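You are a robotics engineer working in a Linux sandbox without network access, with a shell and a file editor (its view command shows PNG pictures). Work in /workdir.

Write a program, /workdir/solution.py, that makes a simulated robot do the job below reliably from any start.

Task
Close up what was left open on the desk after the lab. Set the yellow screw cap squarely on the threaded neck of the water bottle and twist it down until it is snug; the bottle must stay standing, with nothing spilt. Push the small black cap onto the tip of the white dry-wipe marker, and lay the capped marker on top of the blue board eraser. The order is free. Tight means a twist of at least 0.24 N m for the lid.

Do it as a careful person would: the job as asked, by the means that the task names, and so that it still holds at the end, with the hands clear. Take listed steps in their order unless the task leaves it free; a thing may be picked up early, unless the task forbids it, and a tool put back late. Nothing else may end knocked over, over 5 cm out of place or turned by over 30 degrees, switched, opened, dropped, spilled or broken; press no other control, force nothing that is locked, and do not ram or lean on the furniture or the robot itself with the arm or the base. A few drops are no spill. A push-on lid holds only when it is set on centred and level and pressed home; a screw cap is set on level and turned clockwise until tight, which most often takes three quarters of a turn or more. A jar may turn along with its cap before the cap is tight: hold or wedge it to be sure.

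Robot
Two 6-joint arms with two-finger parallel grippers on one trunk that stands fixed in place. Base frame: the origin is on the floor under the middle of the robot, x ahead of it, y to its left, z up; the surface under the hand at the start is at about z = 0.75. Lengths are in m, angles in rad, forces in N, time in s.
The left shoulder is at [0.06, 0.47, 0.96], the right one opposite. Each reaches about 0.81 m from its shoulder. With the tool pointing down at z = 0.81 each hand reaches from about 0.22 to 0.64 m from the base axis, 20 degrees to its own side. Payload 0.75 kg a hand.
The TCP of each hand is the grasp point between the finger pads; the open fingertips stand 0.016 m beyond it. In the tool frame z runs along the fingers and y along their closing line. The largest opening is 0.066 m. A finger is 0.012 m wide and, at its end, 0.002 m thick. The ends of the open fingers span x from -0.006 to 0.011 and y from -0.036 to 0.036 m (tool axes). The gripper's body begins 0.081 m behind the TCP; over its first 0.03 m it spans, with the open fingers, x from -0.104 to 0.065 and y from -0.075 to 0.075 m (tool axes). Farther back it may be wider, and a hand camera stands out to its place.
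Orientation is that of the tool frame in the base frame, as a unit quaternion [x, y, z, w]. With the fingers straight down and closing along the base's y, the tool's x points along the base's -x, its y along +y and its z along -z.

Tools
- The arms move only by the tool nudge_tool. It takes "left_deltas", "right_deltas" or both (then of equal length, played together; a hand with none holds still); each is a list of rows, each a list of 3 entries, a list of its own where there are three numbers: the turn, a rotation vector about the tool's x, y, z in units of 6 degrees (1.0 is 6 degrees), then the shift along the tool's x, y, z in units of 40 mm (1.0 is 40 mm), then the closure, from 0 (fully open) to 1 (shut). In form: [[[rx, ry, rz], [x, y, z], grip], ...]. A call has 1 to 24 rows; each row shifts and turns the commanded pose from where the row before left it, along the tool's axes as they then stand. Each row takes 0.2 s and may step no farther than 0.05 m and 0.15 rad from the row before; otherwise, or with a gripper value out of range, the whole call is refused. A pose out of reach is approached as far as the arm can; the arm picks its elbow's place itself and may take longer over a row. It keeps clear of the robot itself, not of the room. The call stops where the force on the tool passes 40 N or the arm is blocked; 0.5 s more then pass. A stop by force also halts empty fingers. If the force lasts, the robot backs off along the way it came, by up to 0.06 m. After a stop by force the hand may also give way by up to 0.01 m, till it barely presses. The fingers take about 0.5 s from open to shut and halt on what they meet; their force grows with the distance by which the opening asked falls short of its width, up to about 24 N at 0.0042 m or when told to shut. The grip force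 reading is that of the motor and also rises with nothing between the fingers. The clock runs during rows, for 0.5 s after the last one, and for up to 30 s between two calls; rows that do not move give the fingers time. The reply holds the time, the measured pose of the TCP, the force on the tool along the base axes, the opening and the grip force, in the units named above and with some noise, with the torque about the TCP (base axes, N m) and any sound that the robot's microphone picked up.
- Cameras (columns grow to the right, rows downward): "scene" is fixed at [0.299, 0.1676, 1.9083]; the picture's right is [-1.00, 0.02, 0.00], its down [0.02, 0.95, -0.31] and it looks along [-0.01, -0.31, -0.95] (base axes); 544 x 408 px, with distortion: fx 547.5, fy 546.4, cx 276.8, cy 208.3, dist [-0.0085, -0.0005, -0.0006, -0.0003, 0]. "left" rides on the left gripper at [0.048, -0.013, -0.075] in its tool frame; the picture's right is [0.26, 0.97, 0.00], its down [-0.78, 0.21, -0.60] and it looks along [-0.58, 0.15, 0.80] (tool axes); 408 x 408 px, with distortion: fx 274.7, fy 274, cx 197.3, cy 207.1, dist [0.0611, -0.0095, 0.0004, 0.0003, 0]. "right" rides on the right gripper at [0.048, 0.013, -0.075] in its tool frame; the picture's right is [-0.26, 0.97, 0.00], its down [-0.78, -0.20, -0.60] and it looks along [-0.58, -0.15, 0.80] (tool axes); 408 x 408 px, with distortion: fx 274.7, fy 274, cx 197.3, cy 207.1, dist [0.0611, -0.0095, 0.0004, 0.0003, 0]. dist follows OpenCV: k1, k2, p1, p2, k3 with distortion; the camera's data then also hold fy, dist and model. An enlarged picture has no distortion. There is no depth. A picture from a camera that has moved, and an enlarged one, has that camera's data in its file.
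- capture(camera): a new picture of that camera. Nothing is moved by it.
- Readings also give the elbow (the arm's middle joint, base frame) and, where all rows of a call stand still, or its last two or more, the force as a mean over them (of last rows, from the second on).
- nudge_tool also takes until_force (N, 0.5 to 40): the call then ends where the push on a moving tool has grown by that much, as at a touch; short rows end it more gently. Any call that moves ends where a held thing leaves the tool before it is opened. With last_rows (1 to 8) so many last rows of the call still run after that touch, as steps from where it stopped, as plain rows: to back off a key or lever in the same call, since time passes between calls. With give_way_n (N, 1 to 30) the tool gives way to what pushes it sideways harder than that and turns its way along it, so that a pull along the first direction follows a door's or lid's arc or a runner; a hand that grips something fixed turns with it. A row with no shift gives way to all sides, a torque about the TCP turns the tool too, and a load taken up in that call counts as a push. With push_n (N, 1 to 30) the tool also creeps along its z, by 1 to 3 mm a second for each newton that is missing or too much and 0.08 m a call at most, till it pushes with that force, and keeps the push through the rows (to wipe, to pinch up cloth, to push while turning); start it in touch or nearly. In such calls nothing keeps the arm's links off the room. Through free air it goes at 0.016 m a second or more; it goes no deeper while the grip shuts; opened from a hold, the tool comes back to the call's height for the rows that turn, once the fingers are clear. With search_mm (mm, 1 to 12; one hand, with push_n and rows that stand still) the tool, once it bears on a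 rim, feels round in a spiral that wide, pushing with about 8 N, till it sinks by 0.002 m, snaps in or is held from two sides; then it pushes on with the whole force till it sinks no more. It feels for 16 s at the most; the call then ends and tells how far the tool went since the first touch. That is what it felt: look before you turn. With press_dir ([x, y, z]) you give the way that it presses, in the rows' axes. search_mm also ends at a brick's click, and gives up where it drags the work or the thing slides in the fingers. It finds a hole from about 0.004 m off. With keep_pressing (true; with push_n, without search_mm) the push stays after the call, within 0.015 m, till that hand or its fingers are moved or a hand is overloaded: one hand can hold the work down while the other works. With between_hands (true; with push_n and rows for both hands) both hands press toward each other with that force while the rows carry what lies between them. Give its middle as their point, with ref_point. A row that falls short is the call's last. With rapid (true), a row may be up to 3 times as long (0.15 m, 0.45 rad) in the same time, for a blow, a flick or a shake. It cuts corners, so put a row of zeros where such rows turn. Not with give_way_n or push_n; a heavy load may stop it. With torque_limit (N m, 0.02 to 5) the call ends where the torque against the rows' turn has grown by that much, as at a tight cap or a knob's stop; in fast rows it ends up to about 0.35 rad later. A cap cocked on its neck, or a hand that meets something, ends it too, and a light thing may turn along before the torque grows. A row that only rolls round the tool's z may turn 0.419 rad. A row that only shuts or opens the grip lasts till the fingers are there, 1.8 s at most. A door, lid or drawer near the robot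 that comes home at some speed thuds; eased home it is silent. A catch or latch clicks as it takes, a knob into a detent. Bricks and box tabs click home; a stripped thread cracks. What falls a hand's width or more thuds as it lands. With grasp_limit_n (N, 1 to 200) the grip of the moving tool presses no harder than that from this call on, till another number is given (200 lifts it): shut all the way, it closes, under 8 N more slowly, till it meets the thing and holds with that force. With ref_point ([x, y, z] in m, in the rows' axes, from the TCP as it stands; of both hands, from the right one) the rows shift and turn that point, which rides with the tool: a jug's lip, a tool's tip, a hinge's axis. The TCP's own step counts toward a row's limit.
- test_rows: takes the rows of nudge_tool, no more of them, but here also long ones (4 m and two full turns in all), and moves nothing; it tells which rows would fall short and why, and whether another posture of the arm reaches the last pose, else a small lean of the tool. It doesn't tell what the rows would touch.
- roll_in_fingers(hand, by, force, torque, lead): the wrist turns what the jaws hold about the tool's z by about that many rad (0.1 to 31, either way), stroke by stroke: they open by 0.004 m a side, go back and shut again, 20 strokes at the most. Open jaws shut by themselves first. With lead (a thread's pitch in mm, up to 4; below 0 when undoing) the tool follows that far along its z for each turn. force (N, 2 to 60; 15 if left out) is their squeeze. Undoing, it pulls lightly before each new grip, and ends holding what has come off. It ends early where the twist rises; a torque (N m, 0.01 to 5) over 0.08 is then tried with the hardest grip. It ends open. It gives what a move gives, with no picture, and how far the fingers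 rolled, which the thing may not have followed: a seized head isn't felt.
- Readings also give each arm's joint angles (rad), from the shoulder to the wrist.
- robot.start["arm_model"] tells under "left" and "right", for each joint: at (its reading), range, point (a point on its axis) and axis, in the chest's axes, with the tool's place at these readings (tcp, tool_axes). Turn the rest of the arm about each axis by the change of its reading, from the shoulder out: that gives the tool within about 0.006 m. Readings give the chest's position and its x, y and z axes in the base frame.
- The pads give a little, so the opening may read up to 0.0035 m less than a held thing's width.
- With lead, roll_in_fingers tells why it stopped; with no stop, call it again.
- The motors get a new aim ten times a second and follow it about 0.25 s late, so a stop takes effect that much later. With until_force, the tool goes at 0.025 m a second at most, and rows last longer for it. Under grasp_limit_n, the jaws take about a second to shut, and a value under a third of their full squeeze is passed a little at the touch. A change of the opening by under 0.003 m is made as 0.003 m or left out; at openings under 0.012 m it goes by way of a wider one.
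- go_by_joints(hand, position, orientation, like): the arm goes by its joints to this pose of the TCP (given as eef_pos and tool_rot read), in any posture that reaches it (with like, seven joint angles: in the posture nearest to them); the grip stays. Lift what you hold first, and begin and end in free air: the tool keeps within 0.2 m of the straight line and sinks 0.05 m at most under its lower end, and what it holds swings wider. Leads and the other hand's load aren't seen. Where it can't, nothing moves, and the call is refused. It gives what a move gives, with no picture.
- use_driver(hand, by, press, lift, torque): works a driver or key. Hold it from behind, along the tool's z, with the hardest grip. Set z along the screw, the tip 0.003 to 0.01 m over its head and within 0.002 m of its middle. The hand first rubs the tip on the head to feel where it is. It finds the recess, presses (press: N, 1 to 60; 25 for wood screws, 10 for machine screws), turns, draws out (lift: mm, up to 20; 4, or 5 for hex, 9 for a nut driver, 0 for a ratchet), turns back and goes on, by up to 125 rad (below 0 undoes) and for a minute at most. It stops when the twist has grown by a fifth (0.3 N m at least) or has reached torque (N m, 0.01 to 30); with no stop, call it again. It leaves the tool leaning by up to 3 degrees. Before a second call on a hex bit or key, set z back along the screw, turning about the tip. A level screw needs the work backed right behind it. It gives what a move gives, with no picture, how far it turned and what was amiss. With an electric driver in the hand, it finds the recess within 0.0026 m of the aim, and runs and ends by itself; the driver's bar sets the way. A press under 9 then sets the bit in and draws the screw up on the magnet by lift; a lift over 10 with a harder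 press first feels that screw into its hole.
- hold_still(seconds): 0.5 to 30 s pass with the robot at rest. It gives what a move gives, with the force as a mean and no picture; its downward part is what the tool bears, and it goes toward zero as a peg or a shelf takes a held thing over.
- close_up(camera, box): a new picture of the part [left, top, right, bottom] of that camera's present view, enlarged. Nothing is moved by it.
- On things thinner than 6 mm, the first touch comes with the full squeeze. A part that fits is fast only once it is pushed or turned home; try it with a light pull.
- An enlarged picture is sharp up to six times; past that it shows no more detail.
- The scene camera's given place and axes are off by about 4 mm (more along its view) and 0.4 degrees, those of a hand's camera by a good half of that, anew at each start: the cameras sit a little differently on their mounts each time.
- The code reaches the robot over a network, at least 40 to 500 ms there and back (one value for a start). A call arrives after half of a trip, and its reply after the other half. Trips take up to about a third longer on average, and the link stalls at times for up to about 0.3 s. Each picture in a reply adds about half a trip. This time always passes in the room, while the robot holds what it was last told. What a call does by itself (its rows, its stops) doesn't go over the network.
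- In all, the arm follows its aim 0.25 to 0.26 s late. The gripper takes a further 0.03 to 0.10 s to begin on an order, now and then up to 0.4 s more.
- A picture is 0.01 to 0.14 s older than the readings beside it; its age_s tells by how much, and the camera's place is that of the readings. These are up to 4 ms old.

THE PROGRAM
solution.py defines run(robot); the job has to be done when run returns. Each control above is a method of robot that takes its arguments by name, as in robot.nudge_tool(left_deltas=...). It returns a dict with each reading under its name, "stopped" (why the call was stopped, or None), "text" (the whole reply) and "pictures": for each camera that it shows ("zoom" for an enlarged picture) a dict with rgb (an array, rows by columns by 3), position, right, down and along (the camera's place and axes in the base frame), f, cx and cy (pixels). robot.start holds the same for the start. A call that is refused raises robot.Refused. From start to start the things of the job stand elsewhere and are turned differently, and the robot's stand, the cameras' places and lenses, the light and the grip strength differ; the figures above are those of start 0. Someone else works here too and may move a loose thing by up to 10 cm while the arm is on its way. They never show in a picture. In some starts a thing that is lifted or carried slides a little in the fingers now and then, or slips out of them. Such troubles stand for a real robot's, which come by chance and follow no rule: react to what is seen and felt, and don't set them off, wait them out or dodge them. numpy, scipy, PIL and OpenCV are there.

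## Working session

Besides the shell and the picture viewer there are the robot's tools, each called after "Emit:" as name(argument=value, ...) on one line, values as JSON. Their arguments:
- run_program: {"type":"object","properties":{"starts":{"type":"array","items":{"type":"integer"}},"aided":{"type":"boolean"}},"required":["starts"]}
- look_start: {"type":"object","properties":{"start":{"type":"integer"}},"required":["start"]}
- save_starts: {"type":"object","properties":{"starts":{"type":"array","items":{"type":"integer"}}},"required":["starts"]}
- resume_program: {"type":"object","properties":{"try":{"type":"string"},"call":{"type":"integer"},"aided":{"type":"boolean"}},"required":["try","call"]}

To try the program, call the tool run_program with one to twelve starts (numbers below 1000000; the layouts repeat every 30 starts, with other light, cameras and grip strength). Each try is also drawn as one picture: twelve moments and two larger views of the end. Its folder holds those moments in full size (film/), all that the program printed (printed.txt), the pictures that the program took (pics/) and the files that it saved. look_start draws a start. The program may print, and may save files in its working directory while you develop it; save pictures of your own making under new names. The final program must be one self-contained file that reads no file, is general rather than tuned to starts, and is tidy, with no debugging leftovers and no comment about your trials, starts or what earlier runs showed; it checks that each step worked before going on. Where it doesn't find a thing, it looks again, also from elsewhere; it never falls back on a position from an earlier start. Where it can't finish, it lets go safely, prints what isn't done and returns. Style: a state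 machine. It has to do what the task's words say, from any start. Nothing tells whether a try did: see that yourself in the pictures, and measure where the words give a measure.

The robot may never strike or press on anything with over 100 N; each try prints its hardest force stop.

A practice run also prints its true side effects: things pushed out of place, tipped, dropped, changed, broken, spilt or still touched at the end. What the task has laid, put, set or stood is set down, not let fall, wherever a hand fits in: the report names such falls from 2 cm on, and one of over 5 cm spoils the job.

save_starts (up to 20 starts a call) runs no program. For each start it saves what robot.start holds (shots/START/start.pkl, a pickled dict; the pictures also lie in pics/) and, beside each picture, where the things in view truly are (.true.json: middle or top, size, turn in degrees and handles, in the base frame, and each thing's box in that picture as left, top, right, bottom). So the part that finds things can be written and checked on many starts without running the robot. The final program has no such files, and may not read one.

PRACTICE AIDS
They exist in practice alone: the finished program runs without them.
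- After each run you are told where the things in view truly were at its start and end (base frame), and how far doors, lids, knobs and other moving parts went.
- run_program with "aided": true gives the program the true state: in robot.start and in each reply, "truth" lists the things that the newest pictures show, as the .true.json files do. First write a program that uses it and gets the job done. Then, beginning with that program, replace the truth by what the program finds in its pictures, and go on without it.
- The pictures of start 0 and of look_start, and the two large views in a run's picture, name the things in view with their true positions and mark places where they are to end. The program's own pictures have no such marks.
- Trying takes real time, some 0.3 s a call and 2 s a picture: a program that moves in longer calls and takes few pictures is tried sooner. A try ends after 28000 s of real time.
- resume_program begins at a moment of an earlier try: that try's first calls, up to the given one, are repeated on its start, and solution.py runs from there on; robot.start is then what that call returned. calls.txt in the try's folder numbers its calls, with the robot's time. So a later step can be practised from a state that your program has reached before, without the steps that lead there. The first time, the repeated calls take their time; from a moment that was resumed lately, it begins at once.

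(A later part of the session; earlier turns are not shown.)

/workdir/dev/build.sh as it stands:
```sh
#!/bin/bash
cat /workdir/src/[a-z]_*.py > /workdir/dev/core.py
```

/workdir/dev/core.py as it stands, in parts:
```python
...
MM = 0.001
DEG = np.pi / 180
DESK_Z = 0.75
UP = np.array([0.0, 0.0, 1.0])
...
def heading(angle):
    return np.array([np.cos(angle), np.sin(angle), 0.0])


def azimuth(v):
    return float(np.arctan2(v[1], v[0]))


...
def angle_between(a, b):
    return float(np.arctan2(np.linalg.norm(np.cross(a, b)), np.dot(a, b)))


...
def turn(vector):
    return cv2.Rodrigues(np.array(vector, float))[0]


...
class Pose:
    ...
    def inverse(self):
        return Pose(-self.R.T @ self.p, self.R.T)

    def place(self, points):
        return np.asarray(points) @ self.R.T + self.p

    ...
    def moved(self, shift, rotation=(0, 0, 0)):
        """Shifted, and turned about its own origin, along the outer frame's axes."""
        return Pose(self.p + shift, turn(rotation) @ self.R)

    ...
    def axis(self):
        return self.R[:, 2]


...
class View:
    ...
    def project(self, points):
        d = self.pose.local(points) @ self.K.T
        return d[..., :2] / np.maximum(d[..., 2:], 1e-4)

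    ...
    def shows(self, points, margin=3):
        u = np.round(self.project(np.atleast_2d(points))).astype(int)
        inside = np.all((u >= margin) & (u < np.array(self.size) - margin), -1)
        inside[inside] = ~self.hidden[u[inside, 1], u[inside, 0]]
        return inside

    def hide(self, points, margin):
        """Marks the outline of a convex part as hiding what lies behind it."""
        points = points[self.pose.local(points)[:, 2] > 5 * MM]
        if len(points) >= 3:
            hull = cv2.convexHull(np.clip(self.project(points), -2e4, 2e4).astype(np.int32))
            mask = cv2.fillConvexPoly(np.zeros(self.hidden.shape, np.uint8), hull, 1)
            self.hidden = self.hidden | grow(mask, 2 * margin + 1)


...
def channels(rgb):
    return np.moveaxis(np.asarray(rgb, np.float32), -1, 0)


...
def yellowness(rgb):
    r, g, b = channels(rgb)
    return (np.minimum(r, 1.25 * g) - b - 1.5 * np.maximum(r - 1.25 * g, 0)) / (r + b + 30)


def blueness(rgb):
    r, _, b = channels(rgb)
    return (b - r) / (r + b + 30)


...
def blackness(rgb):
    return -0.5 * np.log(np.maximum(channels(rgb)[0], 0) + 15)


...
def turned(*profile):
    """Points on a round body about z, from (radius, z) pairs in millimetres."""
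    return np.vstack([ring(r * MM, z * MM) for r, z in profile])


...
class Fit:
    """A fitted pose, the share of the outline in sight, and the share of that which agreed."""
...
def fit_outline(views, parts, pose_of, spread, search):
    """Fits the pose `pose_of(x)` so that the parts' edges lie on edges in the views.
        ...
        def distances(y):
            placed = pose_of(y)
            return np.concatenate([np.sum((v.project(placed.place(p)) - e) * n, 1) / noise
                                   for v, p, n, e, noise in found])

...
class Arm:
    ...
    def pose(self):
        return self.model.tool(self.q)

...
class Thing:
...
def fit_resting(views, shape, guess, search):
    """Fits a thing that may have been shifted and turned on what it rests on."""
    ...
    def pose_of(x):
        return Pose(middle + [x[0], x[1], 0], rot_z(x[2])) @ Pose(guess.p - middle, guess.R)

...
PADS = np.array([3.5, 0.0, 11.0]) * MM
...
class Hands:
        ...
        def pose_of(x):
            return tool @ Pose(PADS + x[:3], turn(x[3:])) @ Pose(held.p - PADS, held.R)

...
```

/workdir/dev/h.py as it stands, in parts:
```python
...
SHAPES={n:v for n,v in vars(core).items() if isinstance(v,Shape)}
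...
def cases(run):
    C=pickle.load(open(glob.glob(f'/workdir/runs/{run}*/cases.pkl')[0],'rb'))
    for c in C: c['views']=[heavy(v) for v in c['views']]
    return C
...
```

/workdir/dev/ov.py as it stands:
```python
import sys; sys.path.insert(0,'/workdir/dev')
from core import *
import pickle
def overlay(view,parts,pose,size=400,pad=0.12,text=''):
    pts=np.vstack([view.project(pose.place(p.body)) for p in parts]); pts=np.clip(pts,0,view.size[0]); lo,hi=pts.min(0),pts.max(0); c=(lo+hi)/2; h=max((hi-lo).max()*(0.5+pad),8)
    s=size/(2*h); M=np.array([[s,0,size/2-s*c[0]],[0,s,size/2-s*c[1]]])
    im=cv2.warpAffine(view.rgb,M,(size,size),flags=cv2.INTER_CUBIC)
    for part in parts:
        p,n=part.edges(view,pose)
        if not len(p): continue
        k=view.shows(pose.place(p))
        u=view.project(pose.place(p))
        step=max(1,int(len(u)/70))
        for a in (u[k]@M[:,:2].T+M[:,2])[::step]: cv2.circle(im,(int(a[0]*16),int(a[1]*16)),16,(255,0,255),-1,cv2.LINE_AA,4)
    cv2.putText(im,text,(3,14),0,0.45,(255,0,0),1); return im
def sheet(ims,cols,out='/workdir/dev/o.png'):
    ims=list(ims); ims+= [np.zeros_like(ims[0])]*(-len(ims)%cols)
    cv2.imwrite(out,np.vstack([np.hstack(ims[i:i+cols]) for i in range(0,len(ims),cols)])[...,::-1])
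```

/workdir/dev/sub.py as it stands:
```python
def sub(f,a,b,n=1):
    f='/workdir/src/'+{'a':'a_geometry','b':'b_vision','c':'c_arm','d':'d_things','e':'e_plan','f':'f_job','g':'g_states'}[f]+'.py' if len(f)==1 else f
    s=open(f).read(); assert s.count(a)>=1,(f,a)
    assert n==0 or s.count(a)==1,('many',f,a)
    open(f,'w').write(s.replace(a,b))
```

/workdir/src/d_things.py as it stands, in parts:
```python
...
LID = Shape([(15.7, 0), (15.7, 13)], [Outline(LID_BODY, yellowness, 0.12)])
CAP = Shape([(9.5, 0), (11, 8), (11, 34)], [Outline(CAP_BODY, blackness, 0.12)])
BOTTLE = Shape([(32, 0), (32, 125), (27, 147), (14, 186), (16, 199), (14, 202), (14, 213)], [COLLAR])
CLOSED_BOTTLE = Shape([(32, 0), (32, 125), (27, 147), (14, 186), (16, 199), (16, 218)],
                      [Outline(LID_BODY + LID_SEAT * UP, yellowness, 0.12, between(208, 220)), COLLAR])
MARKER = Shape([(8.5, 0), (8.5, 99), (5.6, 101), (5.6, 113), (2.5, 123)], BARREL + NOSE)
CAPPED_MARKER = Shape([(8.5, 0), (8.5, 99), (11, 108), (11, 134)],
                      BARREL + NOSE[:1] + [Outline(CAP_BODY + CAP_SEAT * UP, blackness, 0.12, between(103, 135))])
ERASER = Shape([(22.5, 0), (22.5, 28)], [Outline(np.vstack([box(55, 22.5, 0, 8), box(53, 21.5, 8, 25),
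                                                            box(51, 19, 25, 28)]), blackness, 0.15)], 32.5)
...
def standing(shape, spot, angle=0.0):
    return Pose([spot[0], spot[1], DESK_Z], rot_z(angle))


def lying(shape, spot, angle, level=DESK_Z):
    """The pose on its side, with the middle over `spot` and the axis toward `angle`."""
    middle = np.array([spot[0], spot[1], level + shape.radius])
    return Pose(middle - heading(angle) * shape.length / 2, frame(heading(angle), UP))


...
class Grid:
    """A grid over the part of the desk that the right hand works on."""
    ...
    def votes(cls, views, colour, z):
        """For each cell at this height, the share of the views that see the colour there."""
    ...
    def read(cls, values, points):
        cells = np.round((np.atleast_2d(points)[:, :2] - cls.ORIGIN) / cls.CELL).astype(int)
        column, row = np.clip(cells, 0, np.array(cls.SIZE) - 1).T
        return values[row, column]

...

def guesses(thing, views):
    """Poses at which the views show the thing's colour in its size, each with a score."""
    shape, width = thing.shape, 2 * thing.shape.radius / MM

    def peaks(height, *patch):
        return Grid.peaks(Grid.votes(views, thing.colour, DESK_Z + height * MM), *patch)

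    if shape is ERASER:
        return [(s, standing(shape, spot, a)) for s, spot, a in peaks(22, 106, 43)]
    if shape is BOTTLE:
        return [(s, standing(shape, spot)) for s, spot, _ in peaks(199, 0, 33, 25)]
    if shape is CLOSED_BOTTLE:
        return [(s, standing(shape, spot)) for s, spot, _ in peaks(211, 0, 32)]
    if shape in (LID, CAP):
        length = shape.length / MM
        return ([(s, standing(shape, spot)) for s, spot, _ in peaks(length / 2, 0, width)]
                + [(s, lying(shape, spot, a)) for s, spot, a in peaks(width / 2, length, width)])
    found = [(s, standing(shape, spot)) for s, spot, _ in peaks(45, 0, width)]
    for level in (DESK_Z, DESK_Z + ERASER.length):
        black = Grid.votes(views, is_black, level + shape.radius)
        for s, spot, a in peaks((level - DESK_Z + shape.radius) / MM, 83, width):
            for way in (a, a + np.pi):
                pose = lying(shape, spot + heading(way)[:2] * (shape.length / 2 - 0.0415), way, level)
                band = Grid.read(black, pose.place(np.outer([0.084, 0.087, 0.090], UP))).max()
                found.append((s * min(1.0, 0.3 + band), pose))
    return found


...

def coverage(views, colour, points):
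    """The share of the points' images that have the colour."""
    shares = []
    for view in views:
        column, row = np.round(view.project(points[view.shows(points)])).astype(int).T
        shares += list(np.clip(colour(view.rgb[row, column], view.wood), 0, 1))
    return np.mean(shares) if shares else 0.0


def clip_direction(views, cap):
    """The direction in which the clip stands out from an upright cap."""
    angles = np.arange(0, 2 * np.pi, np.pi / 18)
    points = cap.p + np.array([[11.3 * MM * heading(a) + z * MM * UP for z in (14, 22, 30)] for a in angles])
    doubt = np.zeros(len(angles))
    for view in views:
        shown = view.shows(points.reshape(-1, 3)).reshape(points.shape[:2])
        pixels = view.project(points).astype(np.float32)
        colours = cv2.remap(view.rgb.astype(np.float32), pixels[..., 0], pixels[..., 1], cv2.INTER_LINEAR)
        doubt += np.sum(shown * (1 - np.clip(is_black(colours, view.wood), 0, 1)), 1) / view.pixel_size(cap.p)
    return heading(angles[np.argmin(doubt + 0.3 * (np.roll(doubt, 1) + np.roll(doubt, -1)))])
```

```bash
cd /workdir/dev; python - <<'E'
from sub import sub
sub('b',"""def blueness(rgb):
    r, _, b = channels(rgb)
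    return (b - r) / (r + b + 30)


def whiteness(rgb):""","""def whiteness(rgb):""")
sub('d',"""    return (blueness(rgb) - 0.08) / 0.08""","""    r, _, b = channels(rgb)
    return ((b - r) / (r + b + 30) - 0.08) / 0.08""")
sub('b',"""def ring(radius, z, n=48):""","""def yellow_edge(inner, outer):
    return yellowness(inner) - yellowness(outer)


def black_edge(inner, outer):
    return blackness(inner) - blackness(outer)


def white_edge(inner, outer):
    \"\"\"White plastic in the shade may be duller than what lies behind it; so any change of colour counts a little.\"\"\"
    r, g, b = channels(np.log(np.maximum(inner, 0) + 10) - np.log(np.maximum(outer, 0) + 10))
    change = np.sqrt((0.6 * g) ** 2 + (0.7 * (r - b)) ** 2 + (1.5 * (r + b - 2 * g)) ** 2)
    pale = np.clip((whiteness(inner) - 1.5) / 0.3, 0, 1)
    return np.maximum(whiteness(inner) - whiteness(outer), pale * np.minimum(1.5 * change, 0.12 + 0.4 * change))


def ring(radius, z, n=48):""")
sub('b',"""    value = score(colours)
    fall = (value[:, 2:-12] + value[:, 4:-10] - value[:, 10:-4] - value[:, 12:-2]) / 2
""","""    fall = score((colours[:, 2:-12] + colours[:, 4:-10]) / 2, (colours[:, 10:-4] + colours[:, 12:-2]) / 2)
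""")
sub('d',", yellowness,",", yellow_edge,",0); sub('d',", whiteness,",", white_edge,",0); sub('d',", blackness,",", black_edge,",0); sub('c',", blackness,",", black_edge,",0)
sub('b','''"""The outline of a convex body, where `score` falls by `least` or more;''','''"""The outline of a convex body, where the edge's `score` is `least` or more;''')
sub('b',"across which `score` falls along z (`way` 1) or against it (-1).","with the outer side of its edge along z (`way` 1) or against it (-1).")
sub('b','"""How far along each normal the score falls off; NaN where it shows no such edge."""','"""How far along each normal the edge lies; NaN where none shows."""')
E
bash build.sh
cat > t_c.py <<'E'
"""refit all cases; compare with the logged fit; false acceptance when displaced"""
from h import *
import sys
rng=np.random.default_rng(0)
def refit(c,guess):
    sh=SHAPES[c['shape']]
    if c['kind']=='fit_resting': return fit_resting(c['views'],sh,guess,c['search'])
    tool=c['tool']; held=tool.inverse()@guess
    t=[1e-4]*3 if 'BOTTLE' in c['shape'] else [.01,.06,.01]
    return fit_outline(c['views'],sh.parts,lambda x:tool@Pose(PADS+x[:3],turn(x[3:]))@Pose(held.p-PADS,held.R),np.r_[.002,.0007,.002,t],5*MM)
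if __name__=='__main__':
  pat=sys.argv[2]; rows=[]
  for run in sys.argv[1].split(','):
    for c in cases(run):
        if c['kind']=='survey' or pat not in c['shape']: continue
        f=refit(c,c['guess']); o=c['fit']; m=UP*SHAPES[c['shape']].length/2
        false=[refit(c,c['guess'].moved(heading(rng.uniform(0,7))*rng.uniform(.02,.04))) for k in range(3)] if c['kind']=='fit_resting' else []
        false=[g.agreed for g in false if g.in_sight>.25 and np.linalg.norm(g.pose.p-f.pose.p)>.005]
        rows.append((f.agreed,'%s %d %s %s up%d sight %.2f old %.2f new %.2f d %.1f ang %.1f false %.2f'%(run[-8:],c['call'],c['kind'][:5],c['shape'],c['guess'].axis[2]>.7,f.in_sight,o.agreed,f.agreed,np.linalg.norm(f.pose.place(m)-o.pose.place(m))*1e3,angle_between(f.pose.axis,o.pose.axis)/DEG,max(false,default=0)),max(false,default=0),np.linalg.norm(f.pose.place(m)-o.pose.place(m))))
  print(len(rows),'lowest'); [print(r[1]) for r in sorted(rows)[:7]]
  print('false'); [print(r[1]) for r in sorted(rows,key=lambda r:-r[2])[:5]]
  print('moved'); [print(r[1]) for r in sorted(rows,key=lambda r:-r[3])[:4]]
E
python t_c.py 019_start0,019_start1,019_start2 MARKER
```

```text
77 lowest
9_start2 348 fit_r CAPPED_MARKER up1 sight 0.64 old 0.29 new 0.54 d 0.1 ang 0.0 false 0.23
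9_start0 249 sight CAPPED_MARKER up0 sight 0.33 old 0.60 new 0.54 d 1.4 ang 0.8 false 0.00
9_start0 297 sight CAPPED_MARKER up0 sight 0.33 old 0.55 new 0.55 d 0.1 ang 0.0 false 0.00
9_start0 255 sight CAPPED_MARKER up0 sight 0.33 old 0.55 new 0.56 d 0.1 ang 0.0 false 0.00
9_start0 291 sight CAPPED_MARKER up0 sight 0.34 old 0.61 new 0.57 d 0.4 ang 0.4 false 0.00
9_start2 324 fit_r CAPPED_MARKER up1 sight 1.00 old 0.57 new 0.57 d 0.0 ang 0.0 false 0.08
9_start0 233 fit_r CAPPED_MARKER up0 sight 0.87 old 0.60 new 0.60 d 0.0 ang 0.0 false 0.33
false
9_start2 23 fit_r MARKER up0 sight 0.99 old 0.91 new 0.91 d 0.0 ang 0.0 false 0.79
9_start0 23 fit_r MARKER up0 sight 1.00 old 0.91 new 0.91 d 0.0 ang 0.0 false 0.78
9_start0 52 fit_r MARKER up0 sight 1.00 old 0.84 new 0.84 d 0.0 ang 0.0 false 0.73
9_start1 40 fit_r MARKER up0 sight 1.00 old 0.85 new 0.86 d 0.0 ang 0.0 false 0.72
9_start0 20 fit_r MARKER up0 sight 1.00 old 0.88 new 0.88 d 0.0 ang 0.0 false 0.66
moved
9_start1 62 sight MARKER up1 sight 0.72 old 0.81 new 0.87 d 3.3 ang 4.1 false 0.00
9_start0 249 sight CAPPED_MARKER up0 sight 0.33 old 0.60 new 0.54 d 1.4 ang 0.8 false 0.00
9_start2 68 sight MARKER up1 sight 0.70 old 0.43 new 0.88 d 0.4 ang 0.5 false 0.00
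9_start0 291 sight CAPPED_MARKER up0 sight 0.34 old 0.61 new 0.57 d 0.4 ang 0.4 false 0.00
```

```bash
cd /workdir/dev; python - <<'E'
from sub import sub
sub('b',"""                ok = ~np.isnan(offset)
                in_sight += len(points)
""","""                ok = ~np.isnan(offset)
                in_sight += len(points)
                sought += normals.T @ normals
""")
sub('b',"pose, found, total, in_sight = pose_of(x), [], 0, 0","pose, found, total, in_sight, sought = pose_of(x), [], 0, 0, np.zeros((2, 2))")
sub('b',"""    return Fit(pose_of(x), in_sight / total, float(np.sum(np.abs(distances(x)) < 2.2)) / in_sight)
""","""    met = np.vstack([entry[2] for entry in found])[np.abs(distances(x)) < 2.2]
    weakest = np.linalg.eigvals(np.linalg.solve(sought + np.eye(2), met.T @ met + np.eye(2))).real.min()
    f = Fit(pose_of(x), in_sight / total, len(met) / in_sight); f.weakest = weakest
    return f
""")
sub('b',"self.pose, self.in_sight, self.agreed = pose, in_sight, agreed","self.pose, self.in_sight, self.agreed = pose, in_sight, agreed; self.weakest = 0")
E
bash build.sh; cat > t_d.py <<'E'
from t_c import *
from collections import defaultdict
D=defaultdict(list); F=defaultdict(list)
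for run in sys.argv[1].split(','):
    for c in cases(run):
        if c['kind']=='survey': continue
        f=refit(c,c['guess']); key=(c['kind'][:5],c['shape'],bool(c['guess'].axis[2]>.7))
        D[key].append((f.agreed,f.weakest))
        if c['kind']=='fit_resting':
            for k in range(3):
                d=c['guess'].axis if k==0 and not key[2] else heading(rng.uniform(0,7))
                g=refit(c,c['guess'].moved(d*rng.choice([-1,1])*rng.uniform(.015,.04)))
                if g.in_sight>.25 and np.linalg.norm(g.pose.p-f.pose.p)>.005: F[key].append((g.agreed,g.weakest))
        elif 'MARKER' in c['shape']:
            print('%d:%.0f/%.0f/%d'%(c['call'],angle_between(c['fit'].pose.axis,UP)/DEG,angle_between(f.pose.axis,UP)/DEG,c['truth']['dry-wipe marker']['tilt']),end=' ')
print()
for k in sorted(D): print(k,len(D[k]),'agreed',np.sort(np.array(D[k])[:,0])[:3],'weakest',np.sort(np.array(D[k])[:,1])[:3],'false',*([np.sort(np.array(F[k])[:,j])[-2:] for j in (0,1)] if F[k] else []))
E
python t_d.py 019_start0,019_start1,019_start2
```

```text
39:91/91/91 42:90/90/89 67:92/92/90 72:0/1/2 206:1/1/0 211:89/89/91 249:87/88/89 255:90/90/92 291:87/87/89 297:89/89/92 25:91/91/91 28:93/93/93 58:92/93/90 62:4/0/2 156:0/0/0 160:90/90/90 188:90/90/90 194:90/90/90 234:90/90/90 240:90/90/90 35:93/93/92 38:92/92/91 65:92/92/90 68:3/2/0 566:90/90/90 572:90/90/90 
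('fit_r', 'BOTTLE', True) 8 agreed [0.84 0.89 0.9 ] weakest [0.71 0.8  0.84] false [0.17 0.18] [0.05 0.07]
('fit_r', 'CAP', True) 6 agreed [0.47 0.47 0.5 ] weakest [0.33 0.43 0.46] false [0.27 0.29] [0.17 0.22]
('fit_r', 'CAPPED_MARKER', False) 14 agreed [0.6  0.61 0.61] weakest [0.36 0.38 0.38] false [0.74 0.74] [0.4 0.4]
('fit_r', 'CAPPED_MARKER', True) 10 agreed [0.54 0.57 0.61] weakest [0.4  0.4  0.42] false [0.29 0.34] [0.16 0.28]
('fit_r', 'CLOSED_BOTTLE', True) 4 agreed [0.53 0.62 0.67] weakest [0.5  0.54 0.59] false [0.1  0.11] [0.03 0.05]
('fit_r', 'ERASER', True) 5 agreed [0.45 0.49 0.58] weakest [0.45 0.47 0.59] false
('fit_r', 'LID', True) 2 agreed [0.92 0.95] weakest [0.86 0.91] false [0.04 0.16] [0.02 0.02]
('fit_r', 'MARKER', False) 14 agreed [0.77 0.77 0.79] weakest [0.34 0.35 0.35] false [0.76 0.77] [0.22 0.26]
('fit_r', 'MARKER', True) 13 agreed [0.61 0.69 0.71] weakest [0.4  0.47 0.5 ] false [0.39 0.5 ] [0.25 0.3 ]
('sight', 'BOTTLE', True) 2 agreed [0.99 1.  ] weakest [0.97 1.  ] false
('sight', 'CAP', True) 10 agreed [0.79 0.8  0.82] weakest [0.62 0.64 0.65] false
('sight', 'CAPPED_MARKER', False) 12 agreed [0.54 0.55 0.56] weakest [0.32 0.4  0.42] false
('sight', 'CAPPED_MARKER', True) 2 agreed [0.73 0.82] weakest [0.63 0.71] false
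('sight', 'CLOSED_BOTTLE', True) 2 agreed [0.85 0.86] weakest [0.61 0.69] false
('sight', 'LID', True) 2 agreed [0.99 0.99] weakest [0.98 0.99] false
('sight', 'MARKER', False) 9 agreed [0.9  0.95 0.98] weakest [0.87 0.93 0.96] false
('sight', 'MARKER', True) 3 agreed [0.87 0.88 0.96] weakest [0.83 0.86 0.95] false
```

```bash
cd /workdir/dev; python - <<'E'
from sub import sub
sub('b',"""                sought += normals.T @ normals
""","""                if isinstance(part, Border):
                    borders += list(ok)
""")
sub('b',"pose, found, total, in_sight, sought = pose_of(x), [], 0, 0, np.zeros((2, 2))","pose, found, total, in_sight, borders = pose_of(x), [], 0, 0, []")
sub('b',"""    met = np.vstack([entry[2] for entry in found])[np.abs(distances(x)) < 2.2]
    weakest = np.linalg.eigvals(np.linalg.solve(sought + np.eye(2), met.T @ met + np.eye(2))).real.min()
    f = Fit(pose_of(x), in_sight / total, len(met) / in_sight); f.weakest = weakest
    return f
""","""    agreed = np.sum(np.abs(distances(x)) < 2.2) / in_sight
    f = Fit(pose_of(x), in_sight / total, agreed); f.weakest = np.mean(borders + [1] * 4)
    return f
""")
E
bash build.sh; python t_d.py 019_start0,019_start1,019_start2 | grep MARKER
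```

```text
('fit_r', 'CAPPED_MARKER', False) 14 agreed [0.6  0.61 0.61] weakest [0.94 0.97 0.97] false [0.74 0.74] [1. 1.]
('fit_r', 'CAPPED_MARKER', True) 10 agreed [0.54 0.57 0.61] weakest [0.14 0.77 0.8 ] false [0.29 0.34] [0.56 0.56]
('fit_r', 'MARKER', False) 14 agreed [0.77 0.77 0.79] weakest [0.62 0.66 0.72] false [0.76 0.77] [0.42 0.42]
('fit_r', 'MARKER', True) 13 agreed [0.61 0.69 0.71] weakest [0.69 0.72 0.75] false [0.39 0.5 ] [1. 1.]
('sight', 'CAPPED_MARKER', False) 12 agreed [0.54 0.55 0.56] weakest [0.81 0.93 0.93] false
('sight', 'CAPPED_MARKER', True) 2 agreed [0.73 0.82] weakest [0.87 0.97] false
('sight', 'MARKER', False) 9 agreed [0.9  0.95 0.98] weakest [0.93 0.96 0.96] false
('sight', 'MARKER', True) 3 agreed [0.87 0.88 0.96] weakest [0.97 1.   1.  ] false
```

```bash
cd /workdir/dev; python - <<'E'
from sub import sub
sub('b',"""                if isinstance(part, Border):
                    borders += list(ok)
""","")
sub('b',"pose, found, total, in_sight, borders = pose_of(x), [], 0, 0, []","pose, found, total, in_sight = pose_of(x), [], 0, 0")
sub('b',"""    agreed = np.sum(np.abs(distances(x)) < 2.2) / in_sight
    f = Fit(pose_of(x), in_sight / total, agreed); f.weakest = np.mean(borders + [1] * 4)
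    return f
""","""    return Fit(pose_of(x), in_sight / total, np.sum(np.abs(distances(x)) < 2.2) / in_sight)
""")
sub('b',"; self.weakest = 0","")
sub('b',"""    def hide(self, points, margin):""","""    def colours(self, points):
        pixels = self.project(points).astype(np.float32)
        return cv2.remap(self.rgb, pixels[None, :, 0], pixels[None, :, 1], cv2.INTER_LINEAR)[0].astype(np.float32)

    def hide(self, points, margin):""")
s=open('../src/d_things.py').read(); i=s.index('def guesses(')
s=s[:i]+'''def coverage(views, colour, points):
    """The share of the points' images that have the colour."""
    shares = [np.clip(colour(view.colours(points), view.wood), 0, 1)[view.shows(points)] for view in views]
    return np.concatenate(shares).sum() / max(1, sum(map(len, shares)))


def band_contrast(views, marker):
    """How well a lying marker's black band, with white to both sides, is where this pose has it."""
    band, *beside = (coverage(views, is_black, marker.place(np.outer([s - MM, s, s + MM], UP)) + 8 * MM * UP)
                     for s in (0.0875, 0.079, 0.096))
    return band - max(beside)


def guesses(shape, views):
    """Poses at which the views show the colour of a thing with this shape in its size, each with a score."""
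    length, width = shape.length / MM, 2 * shape.radius / MM

    def peaks(colour, height, *patch):
        return Grid.peaks(Grid.votes(views, colour, DESK_Z + height * MM), *patch)

    def upright(*sought):
        return [(score, standing(shape, spot, angle)) for score, spot, angle in peaks(*sought)]

    if shape is ERASER:
        return upright(is_blue, 22, 106, 43)
    if shape is BOTTLE:
        return upright(is_yellow, 199, 0, 33, 25)
    if shape is CLOSED_BOTTLE:
        return upright(is_yellow, 211, 0, 32)
    if shape in (LID, CAP):
        colour = is_yellow if shape is LID else is_black
        return upright(colour, length / 2, 0, width) + [
            (score, lying(shape, spot, angle)) for score, spot, angle in peaks(colour, width / 2, length, width)]
    found = upright(is_white, 100, 0, width) if shape is MARKER else upright(is_black, 122, 0, 19)
    for level in (DESK_Z, DESK_Z + ERASER.length):
        for score, spot, angle in peaks(is_white, (level - DESK_Z) / MM + width / 2, 83, width):
            for way in (angle, angle + np.pi):
                pose = lying(shape, spot + heading(way)[:2] * (shape.length / 2 - 0.0415), way, level)
                band = max(band_contrast(views, pose.moved(slip * MM * pose.axis)) for slip in (-4, -2, 0, 2, 4))
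                found.append((score * np.clip(0.3 + band, 0.2, 1), pose))
    return found


def find(shapes, views, last_pose):
    """The merit and the pose of the best match for a thing with one of these shapes."""
    matches = [(0.0, None)]
    for shape in shapes:
        for score, guess in guesses(shape, views) + [(0.7, last_pose)] * (last_pose is not None):
            fit = fit_resting(views, shape, guess, 5 * MM)
            matches.append((score * fit.agreed, fit.pose))
    return max(matches, key=lambda match: match[0])


def clip_direction(view, cap):
    """The direction in which the clip's end, which looks like the cap's top, stands out from an upright cap."""
    top, inner, outer = (np.log(view.colours(cap.place(turned(circle))) + 15)
                         for circle in ((6, 34), (10.6, 33), (11.4, 33)))
    unlike = sum(np.linalg.norm(colours - np.median(top, 0), axis=1) for colours in (inner, outer))
    unlike = unlike + np.roll(unlike, 1) + np.roll(unlike, -1)
    return cap.R @ ring(1, 0)[np.argmin(unlike)]
'''
open('../src/d_things.py','w').write(s)
E
bash build.sh; cat > t_e.py <<'E'
from h import *
for run in sys.argv[1].split(','):
    last={}
    for c in cases(run):
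        if c['shape']=='CAP' and c['kind']=='fit_resting': print(run,c['call'],'clip',round(azimuth(clip_direction(c['views'][0],c['fit'].pose))/DEG),c['truth']['marker cap']['yaw'],c['fit'].pose.p*1e3,c['truth']['marker cap']['centre'])
        if c['kind']=='fit_resting' and 'MARKER' in c['shape'] and c['fit'].pose.axis[2]<.5: print('%.1f'%band_contrast(c['views'],c['fit'].pose),end=' ')
        if c['kind']=='survey':
            t=c['truth']['dry-wipe marker']; V=c['views']; print('\nsurvey',c['call'],len(V),t['centre'],t['tilt'])
            for shape in (MARKER,CAPPED_MARKER):
                G=[(s,fit_resting(V,shape,g,5*MM)) for s,g in guesses(shape,V)]; G.sort(key=lambda x:-x[0]*x[1].agreed)
                print('   ',[('%.2f*%.2f'%(s,f.agreed),(f.pose.place(UP*.0615)*1e3).round().astype(int).tolist()) for s,f in G[:3]])
E
python t_e.py 019_start0,019_start1,019_start2
```

```text
survey 16 4 [0.541, -0.073, 0.758] 90
    [('0.83*0.94', [532, -74, 758]), ('0.65*0.41', [479, -560, 812]), ('0.41*0.50', [517, -88, 786])]
    [('0.83*0.80', [532, -74, 758]), ('0.41*0.45', [518, -88, 786]), ('0.50*0.33', [485, -462, 812])]
1.0 1.0 1.0 1.0 019_start0 93 clip -45 -45.0 [ 374.26 -128.6   750.  ] [0.383, -0.128, 0.767]
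019_start0 96 clip -45 -45.0 [ 374.41 -128.49  750.  ] [0.383, -0.128, 0.767]
1.0 0.7 0.1 
survey 273 4 [0.523, -0.204, 0.759] 90
    [('0.88*0.85', [516, -206, 758]), ('0.62*0.43', [478, -560, 812]), ('0.45*0.28', [485, -462, 812])]
    [('0.88*0.92', [516, -206, 758]), ('0.27*0.44', [530, -243, 758]), ('0.69*0.10', [702, -475, 812])]
0.6 0.2 
survey 12 4 [0.541, -0.073, 0.758] 90
    [('0.84*0.94', [540, -73, 758]), ('0.40*0.50', [524, -87, 786]), ('0.25*0.46', [513, -100, 758])]
    [('0.84*0.80', [540, -73, 758]), ('0.40*0.31', [525, -87, 786]), ('0.55*0.19', [687, -484, 812])]
1.0 1.0 1.0 1.0 1.0 019_start1 77 clip -45 -45.0 [ 381.57 -126.47  750.  ] [0.383, -0.128, 0.767]
019_start1 80 clip -45 -45.0 [ 381.71 -126.36  750.  ] [0.383, -0.128, 0.767]
1.0 1.0 1.0 
survey 211 4 [0.555, -0.291, 0.759] 90
    [('0.87*0.79', [556, -291, 758]), ('0.28*0.35', [539, -283, 786]), ('0.26*0.31', [572, -329, 758])]
    [('0.87*0.88', [555, -291, 758]), ('0.56*0.27', [501, -459, 812]), ('0.28*0.35', [539, -283, 786])]
1.0 1.0 
survey 258 4 [0.554, -0.289, 0.759] 90
    [('0.87*0.79', [555, -288, 758]), ('0.26*0.33', [571, -325, 758]), ('0.20*0.37', [539, -281, 786])]
    [('0.87*0.88', [555, -289, 758]), ('0.56*0.27', [502, -459, 812]), ('0.65*0.16', [683, -488, 812])]

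survey 16 4 [0.541, -0.073, 0.758] 90
    [('0.85*0.92', [534, -72, 758]), ('0.54*0.52', [476, -559, 812]), ('0.37*0.52', [518, -86, 786])]
    [('0.85*0.76', [534, -72, 758]), ('0.56*0.29', [494, -458, 812]), ('0.37*0.41', [519, -86, 786])]
1.0 1.0 1.0 1.0 1.0 019_start2 86 clip -45 -45.0 [ 375.38 -124.99  750.  ] [0.383, -0.128, 0.767]
019_start2 89 clip -45 -45.0 [ 375.67 -124.92  750.  ] [0.383, -0.128, 0.767]

survey 365 8 [0.322, -0.227, 0.811] 0
    [('0.27*0.21', [225, -525, 812]), ('0.13*0.26', [434, -403, 758]), ('0.15*0.20', [415, -461, 758])]
    [('0.81*0.54', [316, -225, 812]), ('0.50*0.17', [226, 52, 812]), ('0.13*0.26', [434, -403, 758])]

survey 553 4 [0.331, -0.171, 0.759] 89
    [('0.84*0.80', [325, -169, 758]), ('0.55*0.49', [475, -558, 812]), ('0.25*0.46', [317, -208, 758])]
    [('0.84*0.86', [325, -169, 758]), ('0.53*0.26', [495, -459, 812]), ('0.25*0.43', [317, -208, 758])]
1.0 1.0 
survey 591 4 [0.331, -0.171, 0.759] 89
    [('0.85*0.83', [325, -169, 758]), ('0.53*0.52', [475, -558, 812]), ('0.25*0.45', [317, -208, 758])]
    [('0.85*0.86', [325, -169, 758]), ('0.54*0.27', [495, -458, 812]), ('0.25*0.42', [317, -208, 758])]
1.0 1.0 
```

```bash
cd /workdir/dev; cat > t_e2.py <<'E'
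from h import *
ims=[]
for c in cases('019_start0'):
    if c['shape']=='CAPPED_MARKER' and c['call']>200:
        v=c['views'][0]; m=c['fit'].pose
        ims.append(ov.overlay(v,CAPPED_MARKER.parts,m,330,text=str(c['call'])))
        if c['kind']=='fit_resting': print(c['call'],v.wood,[v.colours(m.place(UP*s)[None]+8*MM*UP) for s in (.079,.0875,.096)])
ov.sheet(ims[:10],5)
E
python t_e2.py
```

```text
233 [211. 172. 139.] [array([[255., 255., 255.]], dtype=float32), array([[76., 77., 84.]], dtype=float32), array([[254., 254., 253.]], dtype=float32)]
236 [188. 153. 124.] [array([[238., 238., 241.]], dtype=float32), array([[75., 76., 83.]], dtype=float32), array([[237., 234., 233.]], dtype=float32)]
239 [172. 138. 109.] [array([[228., 229., 235.]], dtype=float32), array([[82., 86., 94.]], dtype=float32), array([[222., 221., 220.]], dtype=float32)]
277 [196. 160. 129.] [array([[250., 250., 252.]], dtype=float32), array([[82., 84., 91.]], dtype=float32), array([[248., 246., 245.]], dtype=float32)]
280 [163. 131. 104.] [array([[211., 212., 218.]], dtype=float32), array([[73., 76., 85.]], dtype=float32), array([[205., 202., 201.]], dtype=float32)]
```

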